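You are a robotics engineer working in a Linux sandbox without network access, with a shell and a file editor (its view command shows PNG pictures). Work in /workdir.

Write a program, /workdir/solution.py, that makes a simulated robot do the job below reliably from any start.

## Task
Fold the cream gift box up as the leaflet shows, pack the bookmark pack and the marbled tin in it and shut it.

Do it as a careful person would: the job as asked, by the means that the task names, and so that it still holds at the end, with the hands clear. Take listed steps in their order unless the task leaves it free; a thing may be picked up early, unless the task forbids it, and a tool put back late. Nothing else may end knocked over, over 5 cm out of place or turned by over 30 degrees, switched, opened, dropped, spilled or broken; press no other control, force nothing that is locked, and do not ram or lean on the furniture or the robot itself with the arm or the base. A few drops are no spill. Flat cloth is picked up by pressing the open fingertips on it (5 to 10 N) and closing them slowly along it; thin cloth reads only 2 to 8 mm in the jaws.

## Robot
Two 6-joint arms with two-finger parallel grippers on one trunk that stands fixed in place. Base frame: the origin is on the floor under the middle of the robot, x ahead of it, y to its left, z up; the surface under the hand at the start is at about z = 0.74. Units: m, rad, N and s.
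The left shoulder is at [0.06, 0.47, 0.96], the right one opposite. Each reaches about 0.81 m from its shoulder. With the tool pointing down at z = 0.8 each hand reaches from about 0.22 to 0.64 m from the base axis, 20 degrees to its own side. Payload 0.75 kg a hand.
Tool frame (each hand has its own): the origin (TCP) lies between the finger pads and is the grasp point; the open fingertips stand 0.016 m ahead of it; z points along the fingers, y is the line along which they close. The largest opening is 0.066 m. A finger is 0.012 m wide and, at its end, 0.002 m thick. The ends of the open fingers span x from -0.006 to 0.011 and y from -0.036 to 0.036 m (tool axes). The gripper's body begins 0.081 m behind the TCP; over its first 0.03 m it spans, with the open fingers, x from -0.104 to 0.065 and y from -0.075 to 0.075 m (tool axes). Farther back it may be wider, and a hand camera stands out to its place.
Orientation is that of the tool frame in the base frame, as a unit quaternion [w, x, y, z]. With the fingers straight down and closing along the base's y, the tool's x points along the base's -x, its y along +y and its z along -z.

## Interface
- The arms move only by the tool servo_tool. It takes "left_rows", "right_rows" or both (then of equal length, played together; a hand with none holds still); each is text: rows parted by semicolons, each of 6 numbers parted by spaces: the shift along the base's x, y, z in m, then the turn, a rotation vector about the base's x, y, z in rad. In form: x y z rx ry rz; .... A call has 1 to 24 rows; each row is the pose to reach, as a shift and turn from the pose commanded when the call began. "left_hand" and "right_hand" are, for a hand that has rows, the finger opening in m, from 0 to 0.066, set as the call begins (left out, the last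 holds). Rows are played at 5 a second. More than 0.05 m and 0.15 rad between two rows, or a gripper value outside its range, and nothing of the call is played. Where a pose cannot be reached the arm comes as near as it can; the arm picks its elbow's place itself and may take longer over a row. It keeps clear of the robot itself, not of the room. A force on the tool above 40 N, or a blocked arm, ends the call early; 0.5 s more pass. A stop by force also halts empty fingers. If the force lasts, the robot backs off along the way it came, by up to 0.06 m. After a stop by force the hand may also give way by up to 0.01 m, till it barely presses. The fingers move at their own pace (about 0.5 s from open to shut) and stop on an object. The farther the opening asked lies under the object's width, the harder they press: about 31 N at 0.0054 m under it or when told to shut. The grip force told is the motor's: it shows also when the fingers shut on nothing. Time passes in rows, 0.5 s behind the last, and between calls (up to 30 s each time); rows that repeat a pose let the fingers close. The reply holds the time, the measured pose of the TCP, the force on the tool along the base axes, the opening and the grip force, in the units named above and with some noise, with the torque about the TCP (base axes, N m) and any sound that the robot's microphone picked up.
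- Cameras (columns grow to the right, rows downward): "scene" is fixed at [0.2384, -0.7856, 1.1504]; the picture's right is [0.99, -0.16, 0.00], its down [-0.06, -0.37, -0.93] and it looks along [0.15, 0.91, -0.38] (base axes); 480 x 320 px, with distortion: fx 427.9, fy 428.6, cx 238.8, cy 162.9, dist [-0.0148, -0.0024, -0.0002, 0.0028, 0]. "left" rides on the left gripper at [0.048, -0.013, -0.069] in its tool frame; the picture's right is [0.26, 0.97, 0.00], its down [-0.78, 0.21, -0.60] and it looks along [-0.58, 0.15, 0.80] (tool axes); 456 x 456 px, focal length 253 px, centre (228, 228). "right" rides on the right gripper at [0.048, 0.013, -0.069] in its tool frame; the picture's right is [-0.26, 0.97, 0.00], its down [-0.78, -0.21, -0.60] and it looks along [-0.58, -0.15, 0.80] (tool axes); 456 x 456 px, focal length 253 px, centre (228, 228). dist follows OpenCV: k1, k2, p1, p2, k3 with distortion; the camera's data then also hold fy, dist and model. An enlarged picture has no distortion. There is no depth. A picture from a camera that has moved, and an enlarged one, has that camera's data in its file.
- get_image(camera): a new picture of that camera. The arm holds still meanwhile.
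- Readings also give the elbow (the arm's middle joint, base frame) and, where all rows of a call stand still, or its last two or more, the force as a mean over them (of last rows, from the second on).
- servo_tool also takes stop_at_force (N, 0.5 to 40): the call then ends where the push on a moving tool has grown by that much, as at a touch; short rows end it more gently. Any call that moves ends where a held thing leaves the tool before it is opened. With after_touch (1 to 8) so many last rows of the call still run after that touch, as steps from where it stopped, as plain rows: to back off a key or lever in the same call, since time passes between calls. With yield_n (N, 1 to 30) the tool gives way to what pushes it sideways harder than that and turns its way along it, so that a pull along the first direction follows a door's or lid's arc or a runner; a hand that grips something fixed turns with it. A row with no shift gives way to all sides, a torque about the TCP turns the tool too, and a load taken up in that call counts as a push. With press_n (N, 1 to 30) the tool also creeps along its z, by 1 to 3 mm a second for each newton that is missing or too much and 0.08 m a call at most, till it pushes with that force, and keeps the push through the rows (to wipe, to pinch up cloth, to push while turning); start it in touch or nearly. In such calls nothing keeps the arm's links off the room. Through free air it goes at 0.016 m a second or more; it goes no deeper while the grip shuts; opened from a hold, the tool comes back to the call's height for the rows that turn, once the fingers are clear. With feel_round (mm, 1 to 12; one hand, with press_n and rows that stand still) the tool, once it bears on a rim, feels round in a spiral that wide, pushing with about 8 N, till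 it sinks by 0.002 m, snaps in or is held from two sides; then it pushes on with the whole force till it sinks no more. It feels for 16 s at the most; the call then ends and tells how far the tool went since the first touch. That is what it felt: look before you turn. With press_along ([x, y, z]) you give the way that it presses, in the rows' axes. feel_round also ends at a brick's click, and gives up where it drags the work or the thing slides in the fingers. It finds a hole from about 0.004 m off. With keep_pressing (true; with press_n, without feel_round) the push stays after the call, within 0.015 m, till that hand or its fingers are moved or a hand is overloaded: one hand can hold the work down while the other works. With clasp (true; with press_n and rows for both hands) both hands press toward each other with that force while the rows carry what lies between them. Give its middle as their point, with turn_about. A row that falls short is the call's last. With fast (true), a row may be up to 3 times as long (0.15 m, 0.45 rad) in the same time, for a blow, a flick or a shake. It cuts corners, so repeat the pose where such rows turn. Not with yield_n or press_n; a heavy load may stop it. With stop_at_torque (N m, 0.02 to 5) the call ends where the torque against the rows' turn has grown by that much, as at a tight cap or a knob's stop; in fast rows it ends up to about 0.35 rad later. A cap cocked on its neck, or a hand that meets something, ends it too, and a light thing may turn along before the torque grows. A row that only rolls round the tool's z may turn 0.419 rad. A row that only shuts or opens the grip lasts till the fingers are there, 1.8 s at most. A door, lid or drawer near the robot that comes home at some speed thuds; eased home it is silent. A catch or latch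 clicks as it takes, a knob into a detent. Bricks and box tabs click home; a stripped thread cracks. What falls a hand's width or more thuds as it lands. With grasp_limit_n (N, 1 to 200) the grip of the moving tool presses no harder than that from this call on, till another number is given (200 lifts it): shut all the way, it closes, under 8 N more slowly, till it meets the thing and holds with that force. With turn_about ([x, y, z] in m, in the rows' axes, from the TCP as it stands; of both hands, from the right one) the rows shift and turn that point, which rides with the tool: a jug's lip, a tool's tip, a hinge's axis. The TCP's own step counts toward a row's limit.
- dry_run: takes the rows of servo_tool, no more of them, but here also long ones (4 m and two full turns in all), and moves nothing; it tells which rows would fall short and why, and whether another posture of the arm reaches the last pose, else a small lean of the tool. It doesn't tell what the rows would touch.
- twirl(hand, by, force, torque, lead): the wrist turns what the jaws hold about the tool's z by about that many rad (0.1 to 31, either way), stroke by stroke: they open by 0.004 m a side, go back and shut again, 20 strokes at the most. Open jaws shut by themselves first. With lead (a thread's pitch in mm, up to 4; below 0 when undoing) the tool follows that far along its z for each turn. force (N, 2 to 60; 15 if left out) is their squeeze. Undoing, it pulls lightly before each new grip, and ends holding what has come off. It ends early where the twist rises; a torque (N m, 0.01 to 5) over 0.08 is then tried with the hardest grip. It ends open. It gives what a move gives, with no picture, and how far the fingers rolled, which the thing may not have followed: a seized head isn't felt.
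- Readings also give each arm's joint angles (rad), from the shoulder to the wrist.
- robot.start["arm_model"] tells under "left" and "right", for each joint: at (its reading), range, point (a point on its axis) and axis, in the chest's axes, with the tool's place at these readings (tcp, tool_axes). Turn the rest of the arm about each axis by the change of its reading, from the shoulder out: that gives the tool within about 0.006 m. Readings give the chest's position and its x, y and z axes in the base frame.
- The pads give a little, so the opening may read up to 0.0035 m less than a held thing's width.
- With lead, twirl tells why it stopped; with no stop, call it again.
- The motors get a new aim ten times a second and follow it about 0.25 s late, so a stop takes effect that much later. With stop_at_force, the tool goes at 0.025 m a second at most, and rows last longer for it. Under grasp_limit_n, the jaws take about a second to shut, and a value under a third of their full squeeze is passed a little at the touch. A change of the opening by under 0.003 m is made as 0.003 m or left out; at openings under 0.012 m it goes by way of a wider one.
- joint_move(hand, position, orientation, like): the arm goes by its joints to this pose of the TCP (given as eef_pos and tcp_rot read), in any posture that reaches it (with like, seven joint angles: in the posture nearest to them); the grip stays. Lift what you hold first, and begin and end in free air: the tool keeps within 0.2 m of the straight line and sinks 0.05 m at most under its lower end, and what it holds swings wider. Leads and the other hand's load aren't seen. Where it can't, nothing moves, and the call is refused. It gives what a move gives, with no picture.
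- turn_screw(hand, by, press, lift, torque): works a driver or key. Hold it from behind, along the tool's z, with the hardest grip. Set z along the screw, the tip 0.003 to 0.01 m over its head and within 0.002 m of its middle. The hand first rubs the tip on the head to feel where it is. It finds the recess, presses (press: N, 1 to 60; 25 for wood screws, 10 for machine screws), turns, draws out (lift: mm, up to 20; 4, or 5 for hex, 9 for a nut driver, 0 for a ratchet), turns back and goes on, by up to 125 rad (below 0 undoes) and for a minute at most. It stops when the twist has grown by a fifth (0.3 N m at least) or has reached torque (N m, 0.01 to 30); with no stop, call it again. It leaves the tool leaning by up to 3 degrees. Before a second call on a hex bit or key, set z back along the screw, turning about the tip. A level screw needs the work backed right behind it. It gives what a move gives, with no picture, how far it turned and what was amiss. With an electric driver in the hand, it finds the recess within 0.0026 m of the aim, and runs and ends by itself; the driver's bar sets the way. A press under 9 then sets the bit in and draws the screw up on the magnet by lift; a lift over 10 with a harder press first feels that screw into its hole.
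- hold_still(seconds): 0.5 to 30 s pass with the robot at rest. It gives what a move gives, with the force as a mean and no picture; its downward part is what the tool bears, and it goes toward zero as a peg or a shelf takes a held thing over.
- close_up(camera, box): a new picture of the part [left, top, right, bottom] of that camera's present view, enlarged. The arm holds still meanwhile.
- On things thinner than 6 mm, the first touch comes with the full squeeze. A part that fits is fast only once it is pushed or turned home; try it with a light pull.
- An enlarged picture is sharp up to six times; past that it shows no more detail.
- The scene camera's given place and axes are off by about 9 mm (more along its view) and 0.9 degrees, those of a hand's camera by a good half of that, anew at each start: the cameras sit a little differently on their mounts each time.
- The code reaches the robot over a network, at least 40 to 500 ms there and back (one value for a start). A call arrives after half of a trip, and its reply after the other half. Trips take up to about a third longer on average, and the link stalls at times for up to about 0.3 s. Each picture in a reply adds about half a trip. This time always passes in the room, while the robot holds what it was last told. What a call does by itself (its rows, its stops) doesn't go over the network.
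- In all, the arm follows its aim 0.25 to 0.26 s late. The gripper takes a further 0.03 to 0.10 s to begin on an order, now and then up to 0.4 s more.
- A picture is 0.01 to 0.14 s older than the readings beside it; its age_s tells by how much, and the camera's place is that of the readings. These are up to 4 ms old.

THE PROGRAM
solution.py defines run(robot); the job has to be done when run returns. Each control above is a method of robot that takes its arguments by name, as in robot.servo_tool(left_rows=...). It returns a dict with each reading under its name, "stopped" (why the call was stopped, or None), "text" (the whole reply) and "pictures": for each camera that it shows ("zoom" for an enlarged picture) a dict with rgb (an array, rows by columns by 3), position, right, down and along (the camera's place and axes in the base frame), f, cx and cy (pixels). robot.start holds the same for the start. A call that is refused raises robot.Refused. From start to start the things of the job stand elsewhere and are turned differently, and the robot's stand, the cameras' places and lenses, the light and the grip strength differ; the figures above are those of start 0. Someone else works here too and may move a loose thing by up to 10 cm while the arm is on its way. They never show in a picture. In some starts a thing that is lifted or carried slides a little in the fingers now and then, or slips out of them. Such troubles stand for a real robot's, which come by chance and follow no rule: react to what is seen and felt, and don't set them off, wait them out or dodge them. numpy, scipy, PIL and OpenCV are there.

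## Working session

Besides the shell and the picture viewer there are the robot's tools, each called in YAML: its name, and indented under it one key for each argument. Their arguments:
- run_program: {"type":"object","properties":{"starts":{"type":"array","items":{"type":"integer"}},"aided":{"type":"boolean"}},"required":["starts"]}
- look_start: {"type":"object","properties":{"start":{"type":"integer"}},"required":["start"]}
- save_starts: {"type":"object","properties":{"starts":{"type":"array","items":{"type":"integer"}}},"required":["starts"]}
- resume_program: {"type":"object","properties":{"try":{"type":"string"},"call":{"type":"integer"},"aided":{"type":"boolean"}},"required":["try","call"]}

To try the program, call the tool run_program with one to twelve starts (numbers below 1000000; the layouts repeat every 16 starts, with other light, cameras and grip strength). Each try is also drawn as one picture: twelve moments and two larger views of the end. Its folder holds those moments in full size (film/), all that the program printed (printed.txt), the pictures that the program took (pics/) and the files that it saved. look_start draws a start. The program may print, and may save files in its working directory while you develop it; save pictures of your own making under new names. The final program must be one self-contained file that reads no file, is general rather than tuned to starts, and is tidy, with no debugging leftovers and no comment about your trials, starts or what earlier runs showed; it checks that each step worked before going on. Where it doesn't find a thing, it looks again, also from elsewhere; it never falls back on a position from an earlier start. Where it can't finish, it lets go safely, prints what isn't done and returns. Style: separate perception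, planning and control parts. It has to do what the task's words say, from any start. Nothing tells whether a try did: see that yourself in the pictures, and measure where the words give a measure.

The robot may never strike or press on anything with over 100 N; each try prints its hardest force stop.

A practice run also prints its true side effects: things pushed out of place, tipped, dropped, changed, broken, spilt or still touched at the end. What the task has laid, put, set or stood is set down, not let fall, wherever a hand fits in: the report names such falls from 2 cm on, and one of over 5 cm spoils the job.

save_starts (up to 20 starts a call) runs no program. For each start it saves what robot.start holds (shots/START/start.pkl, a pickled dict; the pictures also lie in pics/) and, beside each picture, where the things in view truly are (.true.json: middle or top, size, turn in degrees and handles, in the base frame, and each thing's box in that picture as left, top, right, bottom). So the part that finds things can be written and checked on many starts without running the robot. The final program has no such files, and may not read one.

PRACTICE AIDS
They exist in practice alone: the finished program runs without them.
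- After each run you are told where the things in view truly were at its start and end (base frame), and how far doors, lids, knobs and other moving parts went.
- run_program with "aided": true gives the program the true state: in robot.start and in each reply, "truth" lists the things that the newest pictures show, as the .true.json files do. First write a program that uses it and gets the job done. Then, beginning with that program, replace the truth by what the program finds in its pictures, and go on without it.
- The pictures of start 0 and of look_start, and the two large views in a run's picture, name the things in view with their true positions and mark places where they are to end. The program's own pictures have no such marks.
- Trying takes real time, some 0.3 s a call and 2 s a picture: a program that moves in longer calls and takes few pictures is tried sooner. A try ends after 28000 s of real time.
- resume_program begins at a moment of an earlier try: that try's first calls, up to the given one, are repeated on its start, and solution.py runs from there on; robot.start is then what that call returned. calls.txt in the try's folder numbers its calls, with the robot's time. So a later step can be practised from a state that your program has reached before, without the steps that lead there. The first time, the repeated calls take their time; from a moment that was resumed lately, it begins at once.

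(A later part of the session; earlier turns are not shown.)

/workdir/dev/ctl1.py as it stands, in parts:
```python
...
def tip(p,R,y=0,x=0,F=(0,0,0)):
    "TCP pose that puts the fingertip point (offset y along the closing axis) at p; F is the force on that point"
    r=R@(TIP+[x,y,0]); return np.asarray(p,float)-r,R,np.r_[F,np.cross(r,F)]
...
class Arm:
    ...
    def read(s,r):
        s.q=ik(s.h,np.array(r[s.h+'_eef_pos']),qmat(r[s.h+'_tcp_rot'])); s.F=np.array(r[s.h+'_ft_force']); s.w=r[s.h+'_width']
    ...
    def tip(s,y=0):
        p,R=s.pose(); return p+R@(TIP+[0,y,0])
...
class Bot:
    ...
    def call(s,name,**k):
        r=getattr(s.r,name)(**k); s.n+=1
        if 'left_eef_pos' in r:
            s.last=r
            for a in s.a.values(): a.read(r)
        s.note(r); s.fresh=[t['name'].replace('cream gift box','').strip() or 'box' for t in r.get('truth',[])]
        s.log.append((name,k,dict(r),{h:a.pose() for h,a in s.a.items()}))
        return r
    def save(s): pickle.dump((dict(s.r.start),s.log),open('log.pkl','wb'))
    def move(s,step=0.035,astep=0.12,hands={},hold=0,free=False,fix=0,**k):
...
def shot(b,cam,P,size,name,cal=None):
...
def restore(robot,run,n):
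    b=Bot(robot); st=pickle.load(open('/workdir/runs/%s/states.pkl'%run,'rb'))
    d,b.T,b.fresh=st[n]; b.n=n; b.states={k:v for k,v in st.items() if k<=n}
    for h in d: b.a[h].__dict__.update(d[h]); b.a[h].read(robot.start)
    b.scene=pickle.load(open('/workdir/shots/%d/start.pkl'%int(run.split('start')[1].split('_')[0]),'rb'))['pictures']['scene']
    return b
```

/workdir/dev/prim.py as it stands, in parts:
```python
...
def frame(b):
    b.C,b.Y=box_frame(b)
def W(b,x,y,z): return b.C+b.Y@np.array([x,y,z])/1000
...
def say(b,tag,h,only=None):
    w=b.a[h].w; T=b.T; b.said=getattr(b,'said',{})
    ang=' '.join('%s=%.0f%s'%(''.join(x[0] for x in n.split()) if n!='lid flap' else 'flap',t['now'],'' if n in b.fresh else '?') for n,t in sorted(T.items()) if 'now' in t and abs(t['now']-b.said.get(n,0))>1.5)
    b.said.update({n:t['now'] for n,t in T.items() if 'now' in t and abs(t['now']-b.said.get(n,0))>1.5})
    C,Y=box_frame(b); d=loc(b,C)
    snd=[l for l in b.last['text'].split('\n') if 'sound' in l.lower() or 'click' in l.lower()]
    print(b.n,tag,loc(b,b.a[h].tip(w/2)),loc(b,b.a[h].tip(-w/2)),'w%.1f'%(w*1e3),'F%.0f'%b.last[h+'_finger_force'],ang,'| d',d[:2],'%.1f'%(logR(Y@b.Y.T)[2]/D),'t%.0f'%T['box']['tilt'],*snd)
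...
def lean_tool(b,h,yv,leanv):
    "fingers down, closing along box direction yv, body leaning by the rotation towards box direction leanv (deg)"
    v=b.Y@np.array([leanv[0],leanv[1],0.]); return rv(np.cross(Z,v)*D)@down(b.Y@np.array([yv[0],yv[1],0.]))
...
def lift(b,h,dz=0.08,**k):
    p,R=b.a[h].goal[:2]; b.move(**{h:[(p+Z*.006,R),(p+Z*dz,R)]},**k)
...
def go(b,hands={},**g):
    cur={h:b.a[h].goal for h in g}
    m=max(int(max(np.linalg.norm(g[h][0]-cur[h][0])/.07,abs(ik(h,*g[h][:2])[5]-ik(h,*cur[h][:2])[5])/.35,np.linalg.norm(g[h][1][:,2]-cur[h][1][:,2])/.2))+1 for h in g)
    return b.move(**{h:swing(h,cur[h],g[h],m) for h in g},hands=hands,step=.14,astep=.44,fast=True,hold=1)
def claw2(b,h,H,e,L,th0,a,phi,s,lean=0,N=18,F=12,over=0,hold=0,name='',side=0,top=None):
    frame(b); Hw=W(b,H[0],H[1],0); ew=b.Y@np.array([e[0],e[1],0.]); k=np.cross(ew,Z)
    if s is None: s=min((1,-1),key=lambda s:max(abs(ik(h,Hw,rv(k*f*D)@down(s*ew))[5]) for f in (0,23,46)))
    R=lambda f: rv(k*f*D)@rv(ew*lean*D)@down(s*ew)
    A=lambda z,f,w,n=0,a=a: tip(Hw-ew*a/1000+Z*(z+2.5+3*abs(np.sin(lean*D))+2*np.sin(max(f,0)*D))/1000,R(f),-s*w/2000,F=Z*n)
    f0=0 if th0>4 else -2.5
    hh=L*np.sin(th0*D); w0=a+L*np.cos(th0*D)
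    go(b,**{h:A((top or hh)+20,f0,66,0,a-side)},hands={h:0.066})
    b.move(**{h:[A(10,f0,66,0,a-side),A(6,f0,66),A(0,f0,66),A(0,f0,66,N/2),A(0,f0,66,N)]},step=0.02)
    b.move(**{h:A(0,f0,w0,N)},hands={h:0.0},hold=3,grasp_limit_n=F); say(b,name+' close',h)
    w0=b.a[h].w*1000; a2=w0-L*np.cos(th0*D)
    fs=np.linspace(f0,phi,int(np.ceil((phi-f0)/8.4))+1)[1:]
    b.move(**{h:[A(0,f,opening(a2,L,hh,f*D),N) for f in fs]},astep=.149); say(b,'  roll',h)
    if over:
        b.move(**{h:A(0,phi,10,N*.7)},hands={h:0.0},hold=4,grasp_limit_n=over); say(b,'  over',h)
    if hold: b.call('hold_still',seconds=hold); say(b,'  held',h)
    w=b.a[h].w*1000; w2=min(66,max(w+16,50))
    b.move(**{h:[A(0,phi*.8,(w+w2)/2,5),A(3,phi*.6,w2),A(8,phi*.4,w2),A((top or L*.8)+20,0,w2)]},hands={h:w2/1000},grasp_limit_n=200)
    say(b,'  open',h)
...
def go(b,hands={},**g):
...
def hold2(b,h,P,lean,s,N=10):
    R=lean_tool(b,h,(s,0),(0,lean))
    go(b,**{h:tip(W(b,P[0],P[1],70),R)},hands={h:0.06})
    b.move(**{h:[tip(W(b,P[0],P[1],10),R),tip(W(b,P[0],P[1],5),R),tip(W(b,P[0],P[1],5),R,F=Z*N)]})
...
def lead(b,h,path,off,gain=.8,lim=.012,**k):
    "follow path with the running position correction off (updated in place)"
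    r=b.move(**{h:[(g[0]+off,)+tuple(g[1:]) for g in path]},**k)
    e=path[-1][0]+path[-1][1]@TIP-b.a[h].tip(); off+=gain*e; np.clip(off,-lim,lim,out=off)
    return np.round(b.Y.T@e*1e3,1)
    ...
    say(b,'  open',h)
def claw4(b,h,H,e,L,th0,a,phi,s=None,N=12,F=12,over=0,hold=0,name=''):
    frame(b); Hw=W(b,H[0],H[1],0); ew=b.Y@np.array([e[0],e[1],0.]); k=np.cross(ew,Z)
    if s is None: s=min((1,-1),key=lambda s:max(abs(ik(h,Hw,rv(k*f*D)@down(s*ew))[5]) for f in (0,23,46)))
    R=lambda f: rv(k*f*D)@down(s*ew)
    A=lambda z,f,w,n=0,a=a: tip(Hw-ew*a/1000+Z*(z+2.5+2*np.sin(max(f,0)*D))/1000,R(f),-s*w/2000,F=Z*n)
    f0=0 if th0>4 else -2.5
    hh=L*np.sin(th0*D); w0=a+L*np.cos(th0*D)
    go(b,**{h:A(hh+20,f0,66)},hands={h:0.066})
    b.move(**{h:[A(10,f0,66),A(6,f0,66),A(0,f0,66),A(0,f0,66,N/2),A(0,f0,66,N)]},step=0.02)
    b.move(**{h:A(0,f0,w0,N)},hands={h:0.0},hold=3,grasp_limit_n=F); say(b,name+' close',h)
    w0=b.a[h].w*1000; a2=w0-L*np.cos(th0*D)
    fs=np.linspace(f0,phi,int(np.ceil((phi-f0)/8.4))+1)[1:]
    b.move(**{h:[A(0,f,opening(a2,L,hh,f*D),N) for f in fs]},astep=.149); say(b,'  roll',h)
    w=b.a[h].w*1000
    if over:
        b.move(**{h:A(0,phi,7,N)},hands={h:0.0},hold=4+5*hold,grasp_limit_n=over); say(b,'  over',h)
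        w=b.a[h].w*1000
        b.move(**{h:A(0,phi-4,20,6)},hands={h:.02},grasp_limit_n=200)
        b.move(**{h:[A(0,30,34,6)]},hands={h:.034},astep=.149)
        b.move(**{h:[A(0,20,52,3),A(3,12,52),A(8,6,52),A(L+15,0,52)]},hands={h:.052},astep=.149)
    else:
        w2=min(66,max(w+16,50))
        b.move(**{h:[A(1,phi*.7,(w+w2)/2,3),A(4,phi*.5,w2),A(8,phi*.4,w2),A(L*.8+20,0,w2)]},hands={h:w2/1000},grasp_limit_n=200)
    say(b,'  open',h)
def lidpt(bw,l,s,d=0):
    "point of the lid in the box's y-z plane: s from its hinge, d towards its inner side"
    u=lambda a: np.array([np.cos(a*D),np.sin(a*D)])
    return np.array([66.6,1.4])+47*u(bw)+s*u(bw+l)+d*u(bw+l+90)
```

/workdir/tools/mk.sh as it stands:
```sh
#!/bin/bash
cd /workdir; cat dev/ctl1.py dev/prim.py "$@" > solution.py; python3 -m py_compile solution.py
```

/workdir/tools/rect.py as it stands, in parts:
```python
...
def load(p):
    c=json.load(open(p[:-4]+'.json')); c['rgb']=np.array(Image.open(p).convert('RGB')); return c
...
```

resume_program:
  try: "044_start12"
  call: 220
  aided: true

```text
start 12: the program ran to its end; ended at 399 s after 31 calls; force stops 1, the hardest at 40 N; side effects: keepsake is still touched; keepsake roll is still touched; picture: runs/045_start12/film.png
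truly, at the start (base frame, m): cream gift box middle [0.387, 0.029, 0.741], turned 2.0 degrees; bookmark pack middle [0.295, -0.261, 0.749], turned -161.0 degrees; cream gift box inside top [0.387, 0.031, 0.743], turned 2.0 degrees; marbled tin middle [0.39, -0.251, 0.75], turned 44.0 degrees; cream gift box back wall middle [0.384, 0.119, 0.741], turned to -0.0 degrees (shut 90.0, open 0.0); cream gift box left back ear middle [0.269, 0.115, 0.741], turned to 0.0 degrees (shut 90.0, open 0.0); cream gift box left side middle [0.272, 0.026, 0.741], turned to 0.0 degrees (shut 90.0, open 0.0); cream gift box lid middle [0.382, 0.204, 0.741], turned to -0.0 degrees (shut 90.0, open 0.0); cream gift box left lid wing middle [0.277, 0.204, 0.741], turned to 0.0 degrees (shut 90.0, open 0.0); cream gift box front wall middle [0.389, -0.061, 0.741], turned to -0.0 degrees (shut 90.0, open 0.0); cream gift box right back ear middle [0.499, 0.122, 0.741], turned to 0.0 degrees (shut 90.0, open 0.0); cream gift box left front ear middle [0.274, -0.067, 0.741], turned to -0.0 degrees (shut 90.0, open 0.0); cream gift box right side middle [0.502, 0.032, 0.741], turned to 0.0 degrees (shut 90.0, open 0.0); cream gift box inner wall middle [0.391, -0.115, 0.741], turned to 0.0 degrees (shut 90.0, open 0.0); cream gift box wall top middle [0.39, -0.088, 0.741], turned to -0.0 degrees (shut 90.0, open 0.0); cream gift box right lid wing middle [0.486, 0.21, 0.741], turned to 0.0 degrees (shut 90.0, open 0.0)
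truly, at the end (base frame, m): cream gift box middle [0.425, 0.025, 0.743], turned -8.0 degrees; bookmark pack middle [0.295, -0.261, 0.749], turned -161.0 degrees; cream gift box inside top [0.425, 0.027, 0.744], turned -8.0 degrees; marbled tin middle [0.39, -0.251, 0.75], turned 44.0 degrees; cream gift box inner wall middle [0.416, -0.035, 0.766], turned to 94.3 degrees (shut 90.0, open 0.0); cream gift box front wall middle [0.416, -0.042, 0.765], turned to 89.3 degrees (shut 90.0, open 0.0); cream gift box wall top middle [0.416, -0.039, 0.789], turned to 84.8 degrees (shut 90.0, open 0.0); cream gift box right front ear middle [0.478, -0.047, 0.766], turned to 89.6 degrees (shut 90.0, open 0.0); cream gift box left front ear middle [0.354, -0.03, 0.766], turned to 89.7 degrees (shut 90.0, open 0.0); cream gift box right side middle [0.516, 0.012, 0.766], turned to 88.9 degrees (shut 90.0, open 0.0); cream gift box left side middle [0.333, 0.037, 0.766], turned to 88.9 degrees (shut 90.0, open 0.0); cream gift box lid flap middle [0.455, 0.25, 0.807], turned to 77.2 degrees (shut 90.0, open 0.0); cream gift box right back ear middle [0.499, 0.083, 0.768], turned to 79.2 degrees (shut 90.0, open 0.0); cream gift box back wall middle [0.437, 0.115, 0.745], turned to 1.3 degrees (shut 90.0, open 0.0); cream gift box left back ear middle [0.368, 0.103, 0.768], turned to 75.9 degrees (shut 90.0, open 0.0); cream gift box lid middle [0.448, 0.195, 0.767], turned to 17.2 degrees (shut 90.0, open 0.0)
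truly, parts that move: cream gift box back wall turns from 90 (shut) to 0 (open) degrees: -0 at the start, -1.7 to 17.3 on the way, 1.3 at the end; cream gift box left back ear turns from 90 (shut) to 0 (open) degrees: 0 at the start, 0 to 76.2 on the way, 75.9 at the end; cream gift box left side turns from 90 (shut) to 0 (open) degrees: 0 at the start, 0 to 88.9 on the way, 88.9 at the end; cream gift box lid turns from 90 (shut) to 0 (open) degrees: -0 at the start, -3.9 to 44.1 on the way, 17.2 at the end; cream gift box left lid wing turns from 90 (shut) to 0 (open) degrees: 0 at the start, 0 to 159.3 on the way, 70.2 at the end; cream gift box front wall turns from 90 (shut) to 0 (open) degrees: -0 at the start, -0 to 89.5 on the way, 89.3 at the end; cream gift box right back ear turns from 90 (shut) to 0 (open) degrees: 0 at the start, 0 to 79.4 on the way, 79.2 at the end; cream gift box left front ear turns from 90 (shut) to 0 (open) degrees: -0 at the start, -0 to 89.9 on the way, 89.7 at the end
225 left lid wing close [-57.4 186.1   2.2] [-103.4  186.1    2.7] w46.0 F1 fw=90 iw=98 lbe=75 lfe=90 llw=77 ls=89 flap=96 rbe=79 rfe=90? rlw=77 rs=89? wt=80 | d [-0.4  0. ] -0.1 t0
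226   roll [-59.7 187.4   3.4] [-72.2 187.5  16.2] w17.9 F0 llw=139 | d [-1.   0.1] -0.0 t0
227   over [-65.2 189.    3.1] [-69.7 189.    8. ] w6.6 F28 llw=159 | d [-1.3  0.4] -0.1 t0
STOP stopped in row 2 (left hand): the force on the tool passed its limit at 40 N (the readings are from after the stop); the commanded pose is now the measured one []
230   open [-56.9 184.4   4. ] [-97.5 184.4  28.1] w47.2 F0 llw=89 | d [ 6.8 -4.3] -0.3 t0
234 right lid wing close [110.4 190.    2.7] [ 54.2 189.3   1.7] w56.2 F10 rlw=94 | d [11.  -3.9] -3.4 t0
235   roll [ 72.4 188.4  21.3] [ 54.3 187.5   3. ] w25.7 F0 llw=79 rlw=78 | d [10.7 -3.5] -3.6 t0
236   over [ 55.4 188.8   2.4] [ 55.4 188.8   2.4] w0.0 F8 llw=58 | d [ 9.9 -1.9] -4.4 t0
239   open [106.4 187.3  53.6] [ 54.1 187.2  53.9] w52.3 F0 llw=70 | d [ 7.7 -2.3] -4.7 t0
244 hold [-28.9  -7.2  10.5] [30.8 -7.7 10.8] w59.7 F1 iw=96 wt=83 | d [-0.1  0. ] 0.0 t0
246 pinch [ -1.7 237.7  20.2] [ -1.7 235.   20.2] w2.7 F3 iw=94 flap=91 wt=85 | d [-0.2 -0.4] 0.0 t2
247 raised [  2.8 152.2 151.1] [  2.7 150.5 149.6] w2.3 F14 bw=17 l=44 flap=64 | d [ 2.  -1.5] -1.0 t4
249 back [  0.9 208.9  96.3] [  0.9 206.8  95.4] w2.3 F13 bw=8 l=25 flap=77 | d [ 1.4 -1.7] -0.4 t2
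250 open [  0.1 201.  147.7] [ -0.1 172.8 136.5] w30.4 F0 bw=1 l=17 | d [ 1.2 -1.7] -0.4 t1
calls 251
```

```bash
cd /workdir; cat > tmp/a7.py <<'EOF'
import pickle,sys,numpy as np
st,log=pickle.load(open('runs/%s/log.pkl'%sys.argv[1],'rb')); n0=int(sys.argv[2]); h=sys.argv[3]
for i,l in enumerate(log):
    if int(sys.argv[4])<=n0+i+1<=int(sys.argv[5]) and h+'_ft_force' in l[2]:
        print(n0+i+1,l[2]['time'],l[2][h+'_ft_force'],l[2][h+'_width'],l[2][h+'_eef_pos'],l[1].get(h+'_hand'),l[1].get(h+'_rows','')[:150])
EOF
python3 tmp/a7.py 045_start12 220 left 222 231
```

```text
222 356.3 [6.3, -5.8, -3.3] 0.0659 [0.3275, 0.2175, 0.8384] 0.066 -0.02322 -0.00745 -0.00038 -0.00505 0.03791 -0.31775;-0.04209 -0.01512 0.00318 -0.01235 0.06235 -0.63106;-0.06096 -0.02275 0.00676 -0.01770 0.07855 -0
223 357.5 [2.1, -2.0, 4.5] 0.0659 [0.3277, 0.2173, 0.8177] None -0.00168 0.00152 -0.01485 0.01394 0.01489 -0.00042;-0.00179 0.00152 -0.02216 0.01375 0.01526 -0.00082;-0.00190 0.00151 -0.02948 0.01355 0.01564 -0.001
224 359.5 [-0.6, 0.6, 22.2] 0.0659 [0.3267, 0.2189, 0.7586] None -0.00011 0.00053 -0.01633 -0.00011 0.00068 -0.00033;-0.00036 0.00051 -0.03228 -0.00057 0.00154 -0.00109;-0.00061 0.00049 -0.04821 -0.00104 0.00240 -0.
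225 360.9 [-0.3, 1.0, 20.2] 0.046 [0.3365, 0.2184, 0.7589] 0.0 0.01342 0.00165 -0.00007 0.00647 0.00497 0.00340;0.01342 0.00165 -0.00007 0.00647 0.00497 0.00340;0.01342 0.00165 -0.00007 0.00647 0.00497 0.00340;0.0
226 362.6 [-1.8, 0.9, 16.0] 0.0179 [0.3618, 0.2213, 0.7578] None 0.00511 0.00009 0.00240 0.01114 0.12789 0.00097;0.00947 0.00023 0.00420 0.02213 0.25596 0.00248;0.01423 0.00034 0.00521 0.03321 0.38400 0.00470;0.0191
227 365.2 [-8.8, 3.2, 23.3] 0.0066 [0.3607, 0.2226, 0.7531] 0.0 0.00732 0.00126 -0.00732 0.00655 -0.00494 -0.00509;0.00732 0.00126 -0.00732 0.00655 -0.00494 -0.00509;0.00732 0.00126 -0.00732 0.00655 -0.00494 -0.005
228 366.0 [2.7, -1.6, 13.6] 0.0175 [0.3582, 0.2219, 0.7574] 0.02 -0.00464 -0.00562 0.01162 -0.02348 -0.07659 0.00133
229 367.0 [3.7, -2.9, 13.5] 0.0324 [0.3519, 0.2204, 0.7625] 0.034 -0.00496 0.00030 0.00219 -0.00395 -0.10340 0.00345;-0.01002 0.00044 0.00439 -0.01396 -0.20607 0.00057
230 367.9 [-1.8, 1.6, 1.7] 0.0472 [0.3478, 0.2189, 0.7676] 0.052 -0.00586 -0.00038 0.00202 -0.01012 -0.08680 -0.00171;-0.00875 -0.00307 0.01157 -0.03243 -0.19003 -0.00242;-0.01101 -0.00476 0.01398 -0.05061 -0.33162 
231 369.1 [-9.8, 6.6, 1.5] 0.0659 [0.517, 0.2061, 0.8379] 0.066 0.06128 -0.00598 0.03051 -0.02462 -0.20206 -0.00222;0.11657 -0.01023 0.05684 -0.03739 -0.38293 -0.00173;0.16970 -0.01334 0.07265 -0.03823 -0.54638 0.0
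```

```bash
cd /workdir; python3 - <<'EOF'
s=open('dev/prim.py').read()
old=s[s.index("        b.move(**{h:A(0,phi-4,20,6)},hands={h:.02},grasp_limit_n=200)"):s.index("    else:\n        w2=min(66,max(w+16,50))",s.index("def claw4"))]
new='''        b.move(**{h:A(0,phi-2,17,5)},hands={h:.017},grasp_limit_n=200)
        b.move(**{h:A(0,phi-8,27,4)},hands={h:.027})
        b.move(**{h:[A(0,28,38,3),A(2,18,38),A(8,10,38)]},hands={h:.038},astep=.149); say(b,'  loose',h)
        b.move(**{h:[A(10,8,50),A(L+15,0,50)]},hands={h:.05},astep=.149)
'''
s=s.replace(old,new); open('dev/prim.py','w').write(s)
EOF
cat > dev/e19.py <<'EOF'
def run(robot):
    b=restore(robot,'044_start12',220); b.call('get_image',camera='scene'); h='left'
    try:
        for nm,H,e in (('left lid wing',(-87,185),(-1,0)),('right lid wing',(87,185),(1,0))):
            claw4(b,'left',H,e,39,b.T[nm]['now'],32,46,N=16,over=22,hold=1,name=nm)
        frame(b)
        R=lambda t: lean_tool(b,h,(0,1),(0,t))
        go(b,left=tip(W(b,0,232,90),R(0)),hands={h:.03})
        hold2(b,'right',(0,-12),-30,-1,12); say(b,'hold','right')
        f=b.T['lid flap']['now']
        P=lambda a,F=0: tip(W(b,0,*lidpt(a*.55,a*.45,122.9+24*np.cos((f+a/6)*D),24*np.sin((f+a/6)*D))),R(90-f-a*1.05),F=-Z*F)
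        b.move(left=P(0),free=True); b.move(left=P(0),hands={h:0},hold=4,grasp_limit_n=12); say(b,'pinch',h)
        b.move(left=[P(a,1) for a in np.linspace(0,46,10)[1:]],hold=8); say(b,'raised',h)
        b.move(left=[P(a,.5) for a in np.linspace(46,20,6)[1:]]); say(b,'back',h)
        p=P(20); b.move(left=[p,p,(p[0]-p[1][:,2]*.05,p[1])],hands={h:.036},grasp_limit_n=200); say(b,'open',h)
        shot(b,'scene',W(b,0,80,80),0.2,'rest')
        frame(b); bw,l=b.T['back wall']['now'],b.T['lid']['now']
        def B(bw,l,t,w,e=14,F=(0,0),back=0):
            be=bw+l; K=lidpt(bw,l,124.3,-1.4); a=max(be,90-t)*D
            p=K-e*np.array([np.cos(a),np.sin(a)])+[back,0]
            return tip(W(b,0,*p),R(t),w/2000,F=b.Y@np.array([0,F[0],F[1]]))
        p=B(bw,l,42,58,back=25); go(b,left=(p[0]+Z*.05,p[1]),hands={h:.058})
        b.move(left=[p,B(bw,l,42,58,back=5)],free=True); say(b,'under',h)
        off=np.zeros(3); n=lambda a,f: (f*np.sin(a*D),-f*np.cos(a*D))
        e=lead(b,h,[B(x,l+5,42,58,F=n(x+l,1)) for x in np.linspace(bw,40,6)],off); say(b,'p40 %s'%e,h)
        e=lead(b,h,[B(x,l+5,42,58,F=n(x+l,1)) for x in np.linspace(40,70,6)],off); say(b,'p70 %s'%e,h)
        shot(b,'scene',W(b,0,60,100),0.2,'70')
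        e=lead(b,h,[B(x,l+5,42,58,20,F=n(x+l,1.2)) for x in np.linspace(70,88,4)],off); say(b,'p88 %s'%e,h)
        shot(b,'scene',W(b,0,60,100),0.2,'88')
    finally: b.save()
EOF
tools/mk.sh dev/e19.py
```

```text
(no output)
```

resume_program:
  try: "044_start12"
  call: 220
  aided: true

```text
start 12: the program ran to its end; ended at 414 s after 40 calls; force stops 0; side effects: keepsake is still touched; keepsake roll is still touched; picture: runs/046_start12/film.png
truly, at the start (base frame, m): cream gift box middle [0.387, 0.029, 0.741], turned 2.0 degrees; bookmark pack middle [0.295, -0.261, 0.749], turned -161.0 degrees; cream gift box inside top [0.387, 0.031, 0.743], turned 2.0 degrees; marbled tin middle [0.39, -0.251, 0.75], turned 44.0 degrees; cream gift box back wall middle [0.384, 0.119, 0.741], turned to -0.0 degrees (shut 90.0, open 0.0); cream gift box left back ear middle [0.269, 0.115, 0.741], turned to 0.0 degrees (shut 90.0, open 0.0); cream gift box left side middle [0.272, 0.026, 0.741], turned to 0.0 degrees (shut 90.0, open 0.0); cream gift box lid middle [0.382, 0.204, 0.741], turned to -0.0 degrees (shut 90.0, open 0.0); cream gift box left lid wing middle [0.277, 0.204, 0.741], turned to 0.0 degrees (shut 90.0, open 0.0); cream gift box front wall middle [0.389, -0.061, 0.741], turned to -0.0 degrees (shut 90.0, open 0.0); cream gift box right back ear middle [0.499, 0.122, 0.741], turned to 0.0 degrees (shut 90.0, open 0.0); cream gift box left front ear middle [0.274, -0.067, 0.741], turned to -0.0 degrees (shut 90.0, open 0.0); cream gift box right side middle [0.502, 0.032, 0.741], turned to 0.0 degrees (shut 90.0, open 0.0); cream gift box inner wall middle [0.391, -0.115, 0.741], turned to 0.0 degrees (shut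 90.0, open 0.0); cream gift box wall top middle [0.39, -0.088, 0.741], turned to -0.0 degrees (shut 90.0, open 0.0); cream gift box right lid wing middle [0.486, 0.21, 0.741], turned to 0.0 degrees (shut 90.0, open 0.0)
truly, at the end (base frame, m): cream gift box middle [0.407, 0.032, 0.742], turned -4.0 degrees; bookmark pack middle [0.295, -0.261, 0.749], turned -161.0 degrees; cream gift box inside top [0.407, 0.034, 0.744], turned -4.0 degrees; marbled tin middle [0.39, -0.251, 0.75], turned 44.0 degrees; cream gift box inner wall middle [0.403, -0.028, 0.766], turned to 91.9 degrees (shut 90.0, open 0.0); cream gift box front wall middle [0.403, -0.035, 0.765], turned to 89.3 degrees (shut 90.0, open 0.0); cream gift box wall top middle [0.403, -0.032, 0.789], turned to 87.2 degrees (shut 90.0, open 0.0); cream gift box left side middle [0.315, 0.038, 0.766], turned to 89.0 degrees (shut 90.0, open 0.0); cream gift box right side middle [0.499, 0.026, 0.766], turned to 89.1 degrees (shut 90.0, open 0.0); cream gift box left back ear middle [0.346, 0.105, 0.767], turned to 75.8 degrees (shut 90.0, open 0.0); cream gift box back wall middle [0.413, 0.122, 0.742], turned to -1.9 degrees (shut 90.0, open 0.0); cream gift box right back ear middle [0.477, 0.095, 0.767], turned to 79.2 degrees (shut 90.0, open 0.0); cream gift box lid middle [0.418, 0.205, 0.756], turned to 15.4 degrees (shut 90.0, open 0.0); cream gift box left lid wing middle [0.331, 0.209, 0.774], turned to 89.7 degrees (shut 90.0, open 0.0); cream gift box right lid wing middle [0.504, 0.198, 0.774], turned to 93.4 degrees (shut 90.0, open 0.0); cream gift box lid flap middle [0.422, 0.258, 0.789], turned to 95.7 degrees (shut 90.0, open 0.0)
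truly, parts that move: cream gift box back wall turns from 90 (shut) to 0 (open) degrees: -0 at the start, -2.2 to 14.4 on the way, -1.9 at the end; cream gift box left back ear turns from 90 (shut) to 0 (open) degrees: 0 at the start, 0 to 75.8 on the way, 75.8 at the end; cream gift box left side turns from 90 (shut) to 0 (open) degrees: 0 at the start, 0 to 89 on the way, 89 at the end; cream gift box lid turns from 90 (shut) to 0 (open) degrees: -0 at the start, -0.3 to 47.4 on the way, 15.4 at the end; cream gift box left lid wing turns from 90 (shut) to 0 (open) degrees: 0 at the start, 0 to 160.6 on the way, 89.7 at the end; cream gift box front wall turns from 90 (shut) to 0 (open) degrees: -0 at the start, -0 to 89.5 on the way, 89.3 at the end; cream gift box right back ear turns from 90 (shut) to 0 (open) degrees: 0 at the start, 0 to 79.3 on the way, 79.2 at the end; cream gift box left front ear turns from 90 (shut) to 0 (open) degrees: -0 at the start, -0 to -0 on the way, -0 at the end
225 left lid wing close [-57.9 185.8   2.3] [-100.   185.7    2.5] w42.1 F2 fw=90 iw=98 lbe=75 lfe=90? llw=77 ls=89 flap=96 rbe=79 rfe=90? rlw=77 rs=89 wt=80 | d [-0.4 -0. ] -0.1 t0
226   roll [-59.1 186.9   3. ] [-70.3 186.9  14.5] w16.0 F0 llw=146 | d [-1.1  0.2] 0.0 t0
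227   over [-63.8 188.    2.9] [-68.5 187.9   8.1] w7.0 F23 llw=161 | d [-1.5  0.4] -0.1 t0
230   loose [-57.6 184.8   8.8] [-94.8 184.7  15.6] w37.8 F0 llw=90 | d [ 2.6 -2.5] -0.5 t0
231   open [-56.  184.4  55. ] [-105.9  184.4   55. ] w49.9 F0  | d [ 2.6 -2.5] -0.5 t0
235 right lid wing close [ 88.3 187.9   1.4] [ 54.8 187.8   1.7] w33.5 F7 rlw=83 | d [-0.5  0.4] 0.1 t0
236   roll [ 59.7 185.9   8.8] [ 54.2 185.8   3.2] w7.8 F9 rlw=166 | d [-1.8  1. ] -0.3 t0
237   over [ 58.7 185.8   8.1] [ 53.9 185.8   3.1] w7.0 F25  | d [-2.4  1.2] -0.4 t0
240   loose [ 93.  185.4  17.5] [ 55.4 185.4  10.6] w38.2 F0 rlw=94 | d [-4.6  2. ] -1.1 t0
241   open [104.9 184.6  57.3] [ 54.6 184.5  56.8] w50.3 F0  | d [-4.6  2. ] -1.1 t0
246 hold [-30.7  -8.1  10.4] [29.  -8.3 10.6] w59.7 F0 iw=96 wt=83 | d [0. 0.] 0.0 t0
248 pinch [  2.  238.   25.6] [  2.1 229.   24.7] w9.0 F0 iw=93 wt=86 | d [0. 0.] 0.0 t0
249 raised [  1.5 176.6 122.2] [  1.5 175.2 120.3] w2.3 F15 bw=14 l=31 | d [ 0.1 -1.1] 0.1 t2
250 back [  0.6 218.5  71.4] [  0.6 216.5  70.3] w2.3 F15 bw=3 l=15 | d [-0.1 -1.1] 0.1 t1
251 open [ -0.6 210.9 122.3] [ -0.8 178.7 105.6] w36.3 F0 bw=-2 l=11 | d [-0.1 -1.3] 0.2 t1
255 under [ -1.3 232.6   6.8] [ -1.2 189.2  45.5] w58.1 F0  | d [-0.3 -0.2] 0.1 t1
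256 p40 [0.6 0.3 3.8] [ -0.8 166.1 118. ] [ -0.4 122.4 156.9] w58.5 F1 bw=14 l=47 | d [-0.2 -0.3] 0.0 t1
257 p70 [ 1.5  3.3 -4.3] [ -1.3  89.2 159.7] [ -1.7  46.1 198.7] w58.1 F0 bw=-2 l=15 | d [-0.3 -0.7] 0.1 t1
259 p88 [ 0.6 -0.4 -0.7] [ -0.6  45.5 150.7] [ -0.5   2.4 189.6] w58.1 F0  | d [-0.3 -0.7] 0.1 t1
calls 260
```

```bash
cd /workdir; cat >> dev/prim.py <<'EOF'
def ear3(b,h,sx,sy,s,th0,leanv=(0,0),peak=165,hold=2,name='',r=42,zt=30,M=0.06):
    frame(b); al=b.T['right side' if sx>0 else 'left side']['now']*D
    lv=np.array([leanv[0],leanv[1],0.])
    def P(th,z=zt,out=0,m=0):
        th*=D; d=np.array([-sx*np.sin(th),sy*np.cos(th),0]); n=np.array([-sx*np.cos(th),-sy*np.sin(th),0])
        R=lean_tool(b,h,s*n,d*(d@lv))
        p=np.array([sx*(91.5+out),sy*63.2,z])+d*r
        return tip(W(b,*p),R,F=-b.Y@n*m/(r/1000))
    o=zt/np.tan(al); rest=.56*(peak-12)+6; off=np.zeros(3)
    go(b,**{h:P(th0,75,o+2)},hands={h:0.03})
    b.move(**{h:P(th0,zt,o+2)},free=True)
    b.move(**{h:P(th0,zt,o*.5)},hands={h:0.004},hold=2,grasp_limit_n=25); say(b,name+' fork',h)
    ths=np.linspace(th0,peak-15,int((peak-th0)/8))[1:]
    e=lead(b,h,[P(t,zt,o*.5*max(0,1-t/40),M) for t in ths],off,astep=.149); say(b,'  turned %s'%e,h)
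    e=lead(b,h,[P(t,zt,0,M) for t in (peak-7,peak)],off,astep=.149,hold=5*hold); say(b,'  peak %s'%e,h)
    b.move(**{h:[P(t,zt,0,M*(t-rest)/(peak-rest)) for t in np.linspace(peak,rest,10)[1:]]},astep=.149); say(b,'  back',h)
    b.move(**{h:[P(rest,zt,o*.5)]*2+[P(rest,75,o)]},hands={h:0.025},grasp_limit_n=200); say(b,'  open',h)
EOF
cat > dev/e20.py <<'EOF'
def run(robot):
    b=restore(robot,'046_start12',251); b.call('get_image',camera='scene'); h='left'
    try:
        frame(b)
        R=lambda t: lean_tool(b,h,(0,1),(0,t))
        ear3(b,'left',-1,1,-1,b.T['left back ear']['now'],name='lbe',peak=166)
        ear3(b,'left',1,1,-1,b.T['right back ear']['now'],(0,15),name='rbe',peak=166)
        frame(b); bw,l=b.T['back wall']['now'],b.T['lid']['now']
        def B(bw,l,t,w,e=16,F=(0,0),back=0):
            be=bw+l; K=lidpt(bw,l,124.3,-1.4); a=max(be,90-t)*D
            p=K-e*np.array([np.cos(a),np.sin(a)])+[back,0]
            return tip(W(b,0,*p),R(t),w/2000,F=b.Y@np.array([0,F[0],F[1]]))
        p=B(bw,l,42,58,back=25); go(b,left=(p[0]+Z*.08,p[1]),hands={h:.058})
        b.move(left=[p,B(bw,l,42,58,back=5)],free=True); say(b,'under',h)
        off=np.zeros(3); n=lambda a,f: (f*np.sin(a*D),-f*np.cos(a*D))
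        e=lead(b,h,[B(x,l+5,42,58,F=n(x+l,1)) for x in np.linspace(bw,40,6)],off); say(b,'p40 %s'%e,h)
        e=lead(b,h,[B(x,l+5,42,58,F=n(x+l,1)) for x in np.linspace(40,70,6)],off); say(b,'p70 %s'%e,h)
        e=lead(b,h,[B(x,l+5,42,58,20,F=n(x+l,1.2)) for x in np.linspace(70,88,4)],off); say(b,'p88 %s'%e,h)
        shot(b,'scene',W(b,0,60,100),0.2,'88')
    finally: b.save()
EOF
tools/mk.sh dev/e20.py
```

```text
(no output)
```

resume_program:
  try: "046_start12"
  call: 251
  aided: true

```text
start 12: the program ran to its end; ended at 437 s after 24 calls; force stops 3, the hardest at 40 N; side effects: none; picture: runs/047_start12/film.png
truly, at the start (base frame, m): cream gift box middle [0.387, 0.029, 0.741], turned 2.0 degrees; bookmark pack middle [0.295, -0.261, 0.749], turned -161.0 degrees; cream gift box inside top [0.387, 0.031, 0.743], turned 2.0 degrees; marbled tin middle [0.39, -0.251, 0.75], turned 44.0 degrees; cream gift box back wall middle [0.384, 0.119, 0.741], turned to -0.0 degrees (shut 90.0, open 0.0); cream gift box left back ear middle [0.269, 0.115, 0.741], turned to 0.0 degrees (shut 90.0, open 0.0); cream gift box left side middle [0.272, 0.026, 0.741], turned to 0.0 degrees (shut 90.0, open 0.0); cream gift box lid middle [0.382, 0.204, 0.741], turned to -0.0 degrees (shut 90.0, open 0.0); cream gift box left lid wing middle [0.277, 0.204, 0.741], turned to 0.0 degrees (shut 90.0, open 0.0); cream gift box front wall middle [0.389, -0.061, 0.741], turned to -0.0 degrees (shut 90.0, open 0.0); cream gift box right back ear middle [0.499, 0.122, 0.741], turned to 0.0 degrees (shut 90.0, open 0.0); cream gift box left front ear middle [0.274, -0.067, 0.741], turned to -0.0 degrees (shut 90.0, open 0.0); cream gift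 box right side middle [0.502, 0.032, 0.741], turned to 0.0 degrees (shut 90.0, open 0.0); cream gift box inner wall middle [0.391, -0.115, 0.741], turned to 0.0 degrees (shut 90.0, open 0.0); cream gift box wall top middle [0.39, -0.088, 0.741], turned to -0.0 degrees (shut 90.0, open 0.0); cream gift box right lid wing middle [0.486, 0.21, 0.741], turned to 0.0 degrees (shut 90.0, open 0.0)
truly, at the end (base frame, m): cream gift box middle [0.471, -0.042, 0.741], turned -8.0 degrees; bookmark pack middle [0.295, -0.261, 0.749], turned -161.0 degrees; cream gift box inside top [0.471, -0.041, 0.743], turned -8.0 degrees; marbled tin middle [0.39, -0.251, 0.75], turned 44.0 degrees; cream gift box inner wall middle [0.463, -0.101, 0.765], turned to 88.7 degrees (shut 90.0, open 0.0); cream gift box front wall middle [0.462, -0.108, 0.765], turned to 89.4 degrees (shut 90.0, open 0.0); cream gift box wall top middle [0.462, -0.105, 0.789], turned to 90.4 degrees (shut 90.0, open 0.0); cream gift box right side middle [0.562, -0.055, 0.765], turned to 89.1 degrees (shut 90.0, open 0.0); cream gift box right back ear middle [0.546, 0.016, 0.765], turned to 79.8 degrees (shut 90.0, open 0.0); cream gift box back wall middle [0.484, 0.047, 0.742], turned to 2.1 degrees (shut 90.0, open 0.0); cream gift box left back ear middle [0.416, 0.033, 0.765], turned to 81.8 degrees (shut 90.0, open 0.0); cream gift box left side middle [0.38, -0.029, 0.765], turned to 89.2 degrees (shut 90.0, open 0.0); cream gift box lid middle [0.495, 0.128, 0.762], turned to 15.5 degrees (shut 90.0, open 0.0); cream gift box right lid wing middle [0.58, 0.114, 0.779], turned to 93.2 degrees (shut 90.0, open 0.0); cream gift box left lid wing middle [0.409, 0.138, 0.779], turned to 89.5 degrees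 (shut 90.0, open 0.0); cream gift box lid flap middle [0.503, 0.179, 0.798], turned to 95.5 degrees (shut 90.0, open 0.0)
truly, parts that move: cream gift box back wall turns from 90 (shut) to 0 (open) degrees: -0 at the start, -1.8 to 19.6 on the way, 2.1 at the end; cream gift box left back ear turns from 90 (shut) to 0 (open) degrees: 0 at the start, 0 to 88.6 on the way, 81.8 at the end; cream gift box left side turns from 90 (shut) to 0 (open) degrees: 0 at the start, 0 to 89.2 on the way, 89.2 at the end; cream gift box lid turns from 90 (shut) to 0 (open) degrees: -0 at the start, -0.3 to 38.2 on the way, 15.5 at the end; cream gift box left lid wing turns from 90 (shut) to 0 (open) degrees: 0 at the start, 0 to 160.6 on the way, 89.5 at the end; cream gift box front wall turns from 90 (shut) to 0 (open) degrees: -0 at the start, -0 to 89.5 on the way, 89.4 at the end; cream gift box right back ear turns from 90 (shut) to 0 (open) degrees: 0 at the start, 0 to 79.8 on the way, 79.8 at the end; cream gift box left front ear turns from 90 (shut) to 0 (open) degrees: -0 at the start, -0 to -0 on the way, -0 at the end
4 t0
STOP None ['left hand out of reach, approached as far as the arm can: row 8 (row 8: the arm would meet the other arm; short by 0.006 m and 0.122 rad)']
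257   turned [-44.4 -39.4  -4.5] [-25.7  68.   34.5] [-27.7  63.7  34.5] w4.7 F0  | d [ 19.8 -17.2] -2.8 t0
STOP None ['left hand out of reach, approached as far as the arm can: row 1 (row 1: the arm would meet the other arm; short by 0.016 m and 0.14 rad)']
258   peak [-54.8 -43.5  -4.5] [-25.5  68.1  34.5] [-27.5  63.8  34.5] w4.7 F0  | d [ 19.7 -17.4] -3.0 t0
STOP None ['left hand out of reach, approached as far as the arm can: row 1 (row 1: the arm would meet the other arm; short by 0.013 m and 0.14 rad)']
259   back [-25.4  68.1  34.4] [-27.4  63.9  34.4] w4.7 F0  | d [ 19.7 -17.4] -3.0 t0
260   open [-65.7  65.1  58.3] [-69.1  40.7  57.7] w24.6 F0 lbe=89 | d [ 10.1 -15.6] 1.8 t0
STOP None ['left hand out of reach, approached as far as the arm can: row 3 (row 3: the arm would meet the other arm; short by 0.008 m and 0.0 rad)']
STOP stopped in row 3 (left hand): the force on the tool passed its limit at 40 N (the readings are from after the stop) (hand on the other arm); the commanded pose is now the measured one []
264 rbe fork [10.7 11.1 72.1] [ 8.8  6.  72.4] w5.5 F6 lbe=82 | d [ 23.5 -26.6] -2.5 t0
STOP stopped in row 3 (left hand): the force on the tool passed its limit at 40 N (the readings are from after the stop) (hand on the other arm); the commanded pose is now the measured one []
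265   turned [ 62.7  19.8 -43.7] [ 9.   8.7 73.6] [ 7.8  4.6 73.8] w4.3 F3  | d [ 26.7 -29.7] -2.9 t0
STOP stopped in row 6 (left hand): the arm was blocked (hand on the other arm); the commanded pose is now the measured one []
266   peak [ 76.   33.6 -45.7] [ 5.4 -9.2 75.5] [  5.2 -13.1  75.9] w3.9 F1  | d [ 38.3 -39.7] -2.5 t0
STOP stopped in row 10 (left hand): the arm was blocked (hand on the other arm); the commanded pose is now the measured one []
267   back [ -5.3 -51.   73.3] [ -3.4 -53.9  73.8] w3.5 F0  | d [ 49.9 -50.4] -4.7 t0
268   open [49.6 77.3 69.6] [50.9 52.4 69.3] w25.0 F0  | d [ 56.1 -56.3] -6.3 t0
271 under [ -1.2 229.1   8.6] [ -0.9 185.8  47.3] w58.1 F0  | d [0. 0.] 0.0 t0
272 p40 [-0.4 -4.3  7.7] [ -0.  170.7 111.5] [  0.9 127.4 150.3] w58.1 F1 bw=20 l=38 | d [-0.  -0.1] 0.0 t0
273 p70 [ 3.   6.4 -6.7] [ -3.3  87.7 159.9] [ -2.8  44.6 198.8] w58.1 F0 bw=2 l=16 | d [ 0.2 -0.2] 0.0 t0
274 p88 [ 2.7  1.4 -0.5] [ -2.9  45.3 150.9] [ -2.5   2.2 189.8] w58.1 F0  | d [ 0.2 -0.2] 0.0 t0
calls 275
```

```bash
cd /workdir; python3 - <<'EOF'
s=open('dev/e20.py').read()
s=s.replace("""        ear3(b,'left',-1,1,-1""","""        lift(b,'right',.07); Rr=lean_tool(b,'right',(-1,0),(0,-40))
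        b.move(right=[tip(W(b,0,-63,70),Rr),tip(W(b,0,-63,56),Rr)],free=True); b.move(right=tip(W(b,0,-63,53),Rr,F=Z*12),hold=1); say(b,'top','right')
        ear3(b,'left',-1,1,-1""")
s=s.replace("""        frame(b); bw,l=""","""        frame(b); go(b,left=tip(W(b,0,240,130),R(20))); lift(b,'right',.03); hold2(b,'right',(0,-12),-30,-1,12); say(b,'hold','right')
        frame(b); bw,l=""")
open('dev/e20.py','w').write(s)
EOF
tools/mk.sh dev/e20.py
```

```text
(no output)
```

resume_program:
  try: "046_start12"
  call: 251
  aided: true

```text
start 12: the program ran to its end; ended at 454 s after 33 calls; force stops 0; side effects: keepsake is still touched; keepsake lid is still touched; keepsake flap is still touched; picture: runs/048_start12/film.png
truly, at the start (base frame, m): cream gift box middle [0.387, 0.029, 0.741], turned 2.0 degrees; bookmark pack middle [0.295, -0.261, 0.749], turned -161.0 degrees; cream gift box inside top [0.387, 0.031, 0.743], turned 2.0 degrees; marbled tin middle [0.39, -0.251, 0.75], turned 44.0 degrees; cream gift box back wall middle [0.384, 0.119, 0.741], turned to -0.0 degrees (shut 90.0, open 0.0); cream gift box left back ear middle [0.269, 0.115, 0.741], turned to 0.0 degrees (shut 90.0, open 0.0); cream gift box left side middle [0.272, 0.026, 0.741], turned to 0.0 degrees (shut 90.0, open 0.0); cream gift box lid middle [0.382, 0.204, 0.741], turned to -0.0 degrees (shut 90.0, open 0.0); cream gift box left lid wing middle [0.277, 0.204, 0.741], turned to 0.0 degrees (shut 90.0, open 0.0); cream gift box front wall middle [0.389, -0.061, 0.741], turned to -0.0 degrees (shut 90.0, open 0.0); cream gift box right back ear middle [0.499, 0.122, 0.741], turned to 0.0 degrees (shut 90.0, open 0.0); cream gift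 box left front ear middle [0.274, -0.067, 0.741], turned to -0.0 degrees (shut 90.0, open 0.0); cream gift box right side middle [0.502, 0.032, 0.741], turned to 0.0 degrees (shut 90.0, open 0.0); cream gift box inner wall middle [0.391, -0.115, 0.741], turned to 0.0 degrees (shut 90.0, open 0.0); cream gift box wall top middle [0.39, -0.088, 0.741], turned to -0.0 degrees (shut 90.0, open 0.0); cream gift box right lid wing middle [0.486, 0.21, 0.741], turned to 0.0 degrees (shut 90.0, open 0.0)
truly, at the end (base frame, m): cream gift box middle [0.418, 0.021, 0.741], turned -3.0 degrees; bookmark pack middle [0.295, -0.261, 0.749], turned -161.0 degrees; cream gift box inside top [0.418, 0.023, 0.743], turned -3.0 degrees; marbled tin middle [0.39, -0.251, 0.75], turned 44.0 degrees; cream gift box lid flap middle [0.421, 0.07, 0.904], turned to 98.6 degrees (shut 90.0, open 0.0); cream gift box inner wall middle [0.415, -0.038, 0.766], turned to 90.6 degrees (shut 90.0, open 0.0); cream gift box front wall middle [0.414, -0.045, 0.765], turned to 89.3 degrees (shut 90.0, open 0.0); cream gift box wall top middle [0.414, -0.042, 0.789], turned to 88.6 degrees (shut 90.0, open 0.0); cream gift box lid middle [0.422, 0.095, 0.848], turned to 23.7 degrees (shut 90.0, open 0.0); cream gift box back wall middle [0.422, 0.095, 0.764], turned to 72.7 degrees (shut 90.0, open 0.0); cream gift box left side middle [0.326, 0.027, 0.765], turned to 89.1 degrees (shut 90.0, open 0.0); cream gift box right side middle [0.51, 0.016, 0.765], turned to 89.1 degrees (shut 90.0, open 0.0); cream gift box left back ear middle [0.356, 0.088, 0.765], turned to 89.7 degrees (shut 90.0, open 0.0); cream gift box right back ear middle [0.487, 0.081, 0.765], turned to 89.2 degrees (shut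 90.0, open 0.0); cream gift box right lid wing middle [0.507, 0.072, 0.848], turned to 93.3 degrees (shut 90.0, open 0.0); cream gift box left lid wing middle [0.334, 0.082, 0.849], turned to 89.5 degrees (shut 90.0, open 0.0)
truly, parts that move: cream gift box back wall turns from 90 (shut) to 0 (open) degrees: -0 at the start, -1.8 to 72.7 on the way, 72.7 at the end; cream gift box left back ear turns from 90 (shut) to 0 (open) degrees: 0 at the start, 0 to 157.2 on the way, 89.7 at the end; cream gift box left side turns from 90 (shut) to 0 (open) degrees: 0 at the start, 0 to 89.2 on the way, 89.1 at the end; cream gift box lid turns from 90 (shut) to 0 (open) degrees: -0 at the start, -0 to 30.5 on the way, 23.7 at the end; cream gift box left lid wing turns from 90 (shut) to 0 (open) degrees: 0 at the start, 0 to 89.7 on the way, 89.5 at the end; cream gift box front wall turns from 90 (shut) to 0 (open) degrees: -0 at the start, -0 to 90.1 on the way, 89.3 at the end; cream gift box right back ear turns from 90 (shut) to 0 (open) degrees: 0 at the start, 0 to 155.2 on the way, 89.2 at the end; cream gift box left front ear turns from 90 (shut) to 0 (open) degrees: -0 at the start, -0 to -0 on the way, -0 at the end
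255 top [-27.8 -65.7  52.9] [ 32.3 -66.8  52.3] w60.1 F0 fw=90 iw=92 lbe=76 lfe=90? llw=90 ls=89 l=10 flap=96 rbe=79 rfe=90? rlw=94 rs=89 wt=87 | d [-2.4 -4.2] 0.2 t0
259 lbe fork [-53.   78.8  29.4] [-50.3  68.6  29.4] w10.5 F2  | d [0. 0.] 0.0 t0
260   turned [4.5 1.6 0.6] [-73.5  26.1  29.4] [-77.9  23.6  29.4] w5.1 F1 lbe=156 | d [0. 0.] 0.0 t0
261   peak [-2.5 -2.3  2. ] [-76.5  25.4  28. ] [-81.1  24.2  28. ] w4.7 F2  | d [-1.6  0.9] 1.4 t0
STOP stopped in row 4 (left hand): the held thing left the tool; the commanded pose is now the measured one []
262   back [-70.6  27.3  30.1] [-73.6  25.4  30.1] w3.5 F0 lbe=147 | d [-1.6  0.9] 1.4 t0
263   open [-49.4  76.   71.2] [-50.4  51.4  71. ] w24.6 F0 lbe=90 | d [-2.9  1.1] 2.4 t0
267 rbe fork [50.5 73.3 25.4] [50.  70.2 25.4] w3.1 F0  | d [0.2 0.3] 0.0 t0
268   turned [-0.6 -1.4  1. ] [70.2 28.7 29. ] [73.2 27.  29. ] w3.5 F1 rbe=148 | d [ 2.7 -0.1] -0.0 t0
269   peak [0.4 0.3 1.4] [78.7 22.8 28.6] [83.2 21.5 28.7] w4.7 F5 rbe=155 | d [ 7.5 -1.5] -0.2 t0
STOP stopped in row 4 (left hand): the held thing left the tool; the commanded pose is now the measured one []
270   back [72.2 28.9 30. ] [75.3 27.2 30.1] w3.5 F1 rbe=147 | d [ 6.6 -0.2] 0.8 t0
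271   open [47.9 76.  69. ] [48.8 50.6 68.7] w25.4 F0 rbe=89 | d [11.7 -1.9] -1.1 t0
277 hold [-30.4  -7.4  10.1] [29.3 -7.5 10.1] w59.7 F0  | d [0. 0.] 0.0 t0
280 under [ -0.8 231.1   9.3] [ -0.6 187.5  48.3] w58.5 F0  | d [0. 0.] 0.0 t0
281 p40 [-1.4 -1.4  3.4] [  1.1 167.9 115.8] [  1.7 123.9 155. ] w58.9 F1 bw=26 l=30 | d [-0.1 -2. ] 0.0 t1
282 p70 [ 0.5  0.6 -3.3] [ -0.5  93.2 156.4] [ -0.4  49.9 195.7] w58.5 F0 bw=58 | d [-0.1 -2. ] 0.0 t1
283 p88 [-13.3 -17.3   0.9] [ 12.3  64.2 149.2] [ 14.2  19.9 188.5] w59.3 F3 bw=73 l=24 flap=98 | d [ 4.4 -5.8] -1.2 t0
calls 284
```

```bash
cd /workdir; cat > dev/e21.py <<'EOF'
def run(robot):
    b=restore(robot,'048_start12',271); b.call('get_image',camera='scene'); h='left'
    try:
        frame(b)
        R=lambda t: lean_tool(b,h,(0,1),(0,t))
        go(b,left=tip(W(b,0,240,130),R(20))); lift(b,'right',.05); hold2(b,'right',(0,-12),-30,1,12); say(b,'hold','right')
        frame(b); bw,l=b.T['back wall']['now'],b.T['lid']['now']
        def B(bw,l,t,w,e=18,F=(0,0),back=0):
            be=bw+l; K=lidpt(bw,l,124.3,-1.4); a=max(be,90-t)*D
            p=K-e*np.array([np.cos(a),np.sin(a)])+[back,0]
            return tip(W(b,0,*p),R(t),w/2000,F=b.Y@np.array([0,F[0],F[1]]))
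        p=B(bw,l,42,58,back=25); go(b,left=(p[0]+Z*.08,p[1]),hands={h:.058})
        b.move(left=[p,B(bw,l,42,58,back=5)],free=True); say(b,'under',h)
        off=np.zeros(3); n=lambda a,f: (f*np.sin(a*D),-f*np.cos(a*D))
        e=lead(b,h,[B(x,min(28,l+x),42,58,F=n(x+l,1)) for x in np.linspace(bw,50,8)],off); say(b,'p50 %s'%e,h)
        e=lead(b,h,[B(x,20,42,58,22,F=n(x+l,1)) for x in np.linspace(56,80,5)],off); say(b,'p80 %s'%e,h)
        def V(bw,l,t,w,N):
            be=bw+l; K=lidpt(bw,l,124.3,-1.4); u=np.array([np.cos(be*D),np.sin(be*D)]); g=be-(90-t)
            p=K-w*np.sin(g*D)*u
            return tip(W(b,0,*p),R(t),w/2000,F=Z*N)
        e=lead(b,h,[V(84,20,35,30,2)],off,hands={h:.03},hold=2,step=.01); say(b,'V %s'%e,h)
        shot(b,'scene',W(b,0,40,110),0.16,'V')
        q,Rl=b.a['right'].goal[:2]
        b.move(right=[(q+Z*.006,Rl),(q-Rl[:,2]*.075,Rl),(q-Rl[:,2]*.075+b.Y@[0,-.09,0],Rl)]); say(b,'free',h)
        e=lead(b,h,[V(84+6*x,20+25*x,35-17*x,30,2.5) for x in np.linspace(0,1,6)[1:]],off); say(b,'l45 %s'%e,h)
        e=lead(b,h,[V(90,45+23*x,18-8*x,30,2) for x in np.linspace(0,1,6)[1:]],off); say(b,'l68 %s'%e,h)
        shot(b,'scene',W(b,0,-10,60),0.13,'68')
        e=lead(b,h,[V(90,68+10*x,10,30,2) for x in np.linspace(0,1,4)[1:]],off); say(b,'l78 %s'%e,h)
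        shot(b,'scene',W(b,0,-10,60),0.13,'78')
    finally: b.save()
EOF
tools/mk.sh dev/e21.py
```

```text
(no output)
```

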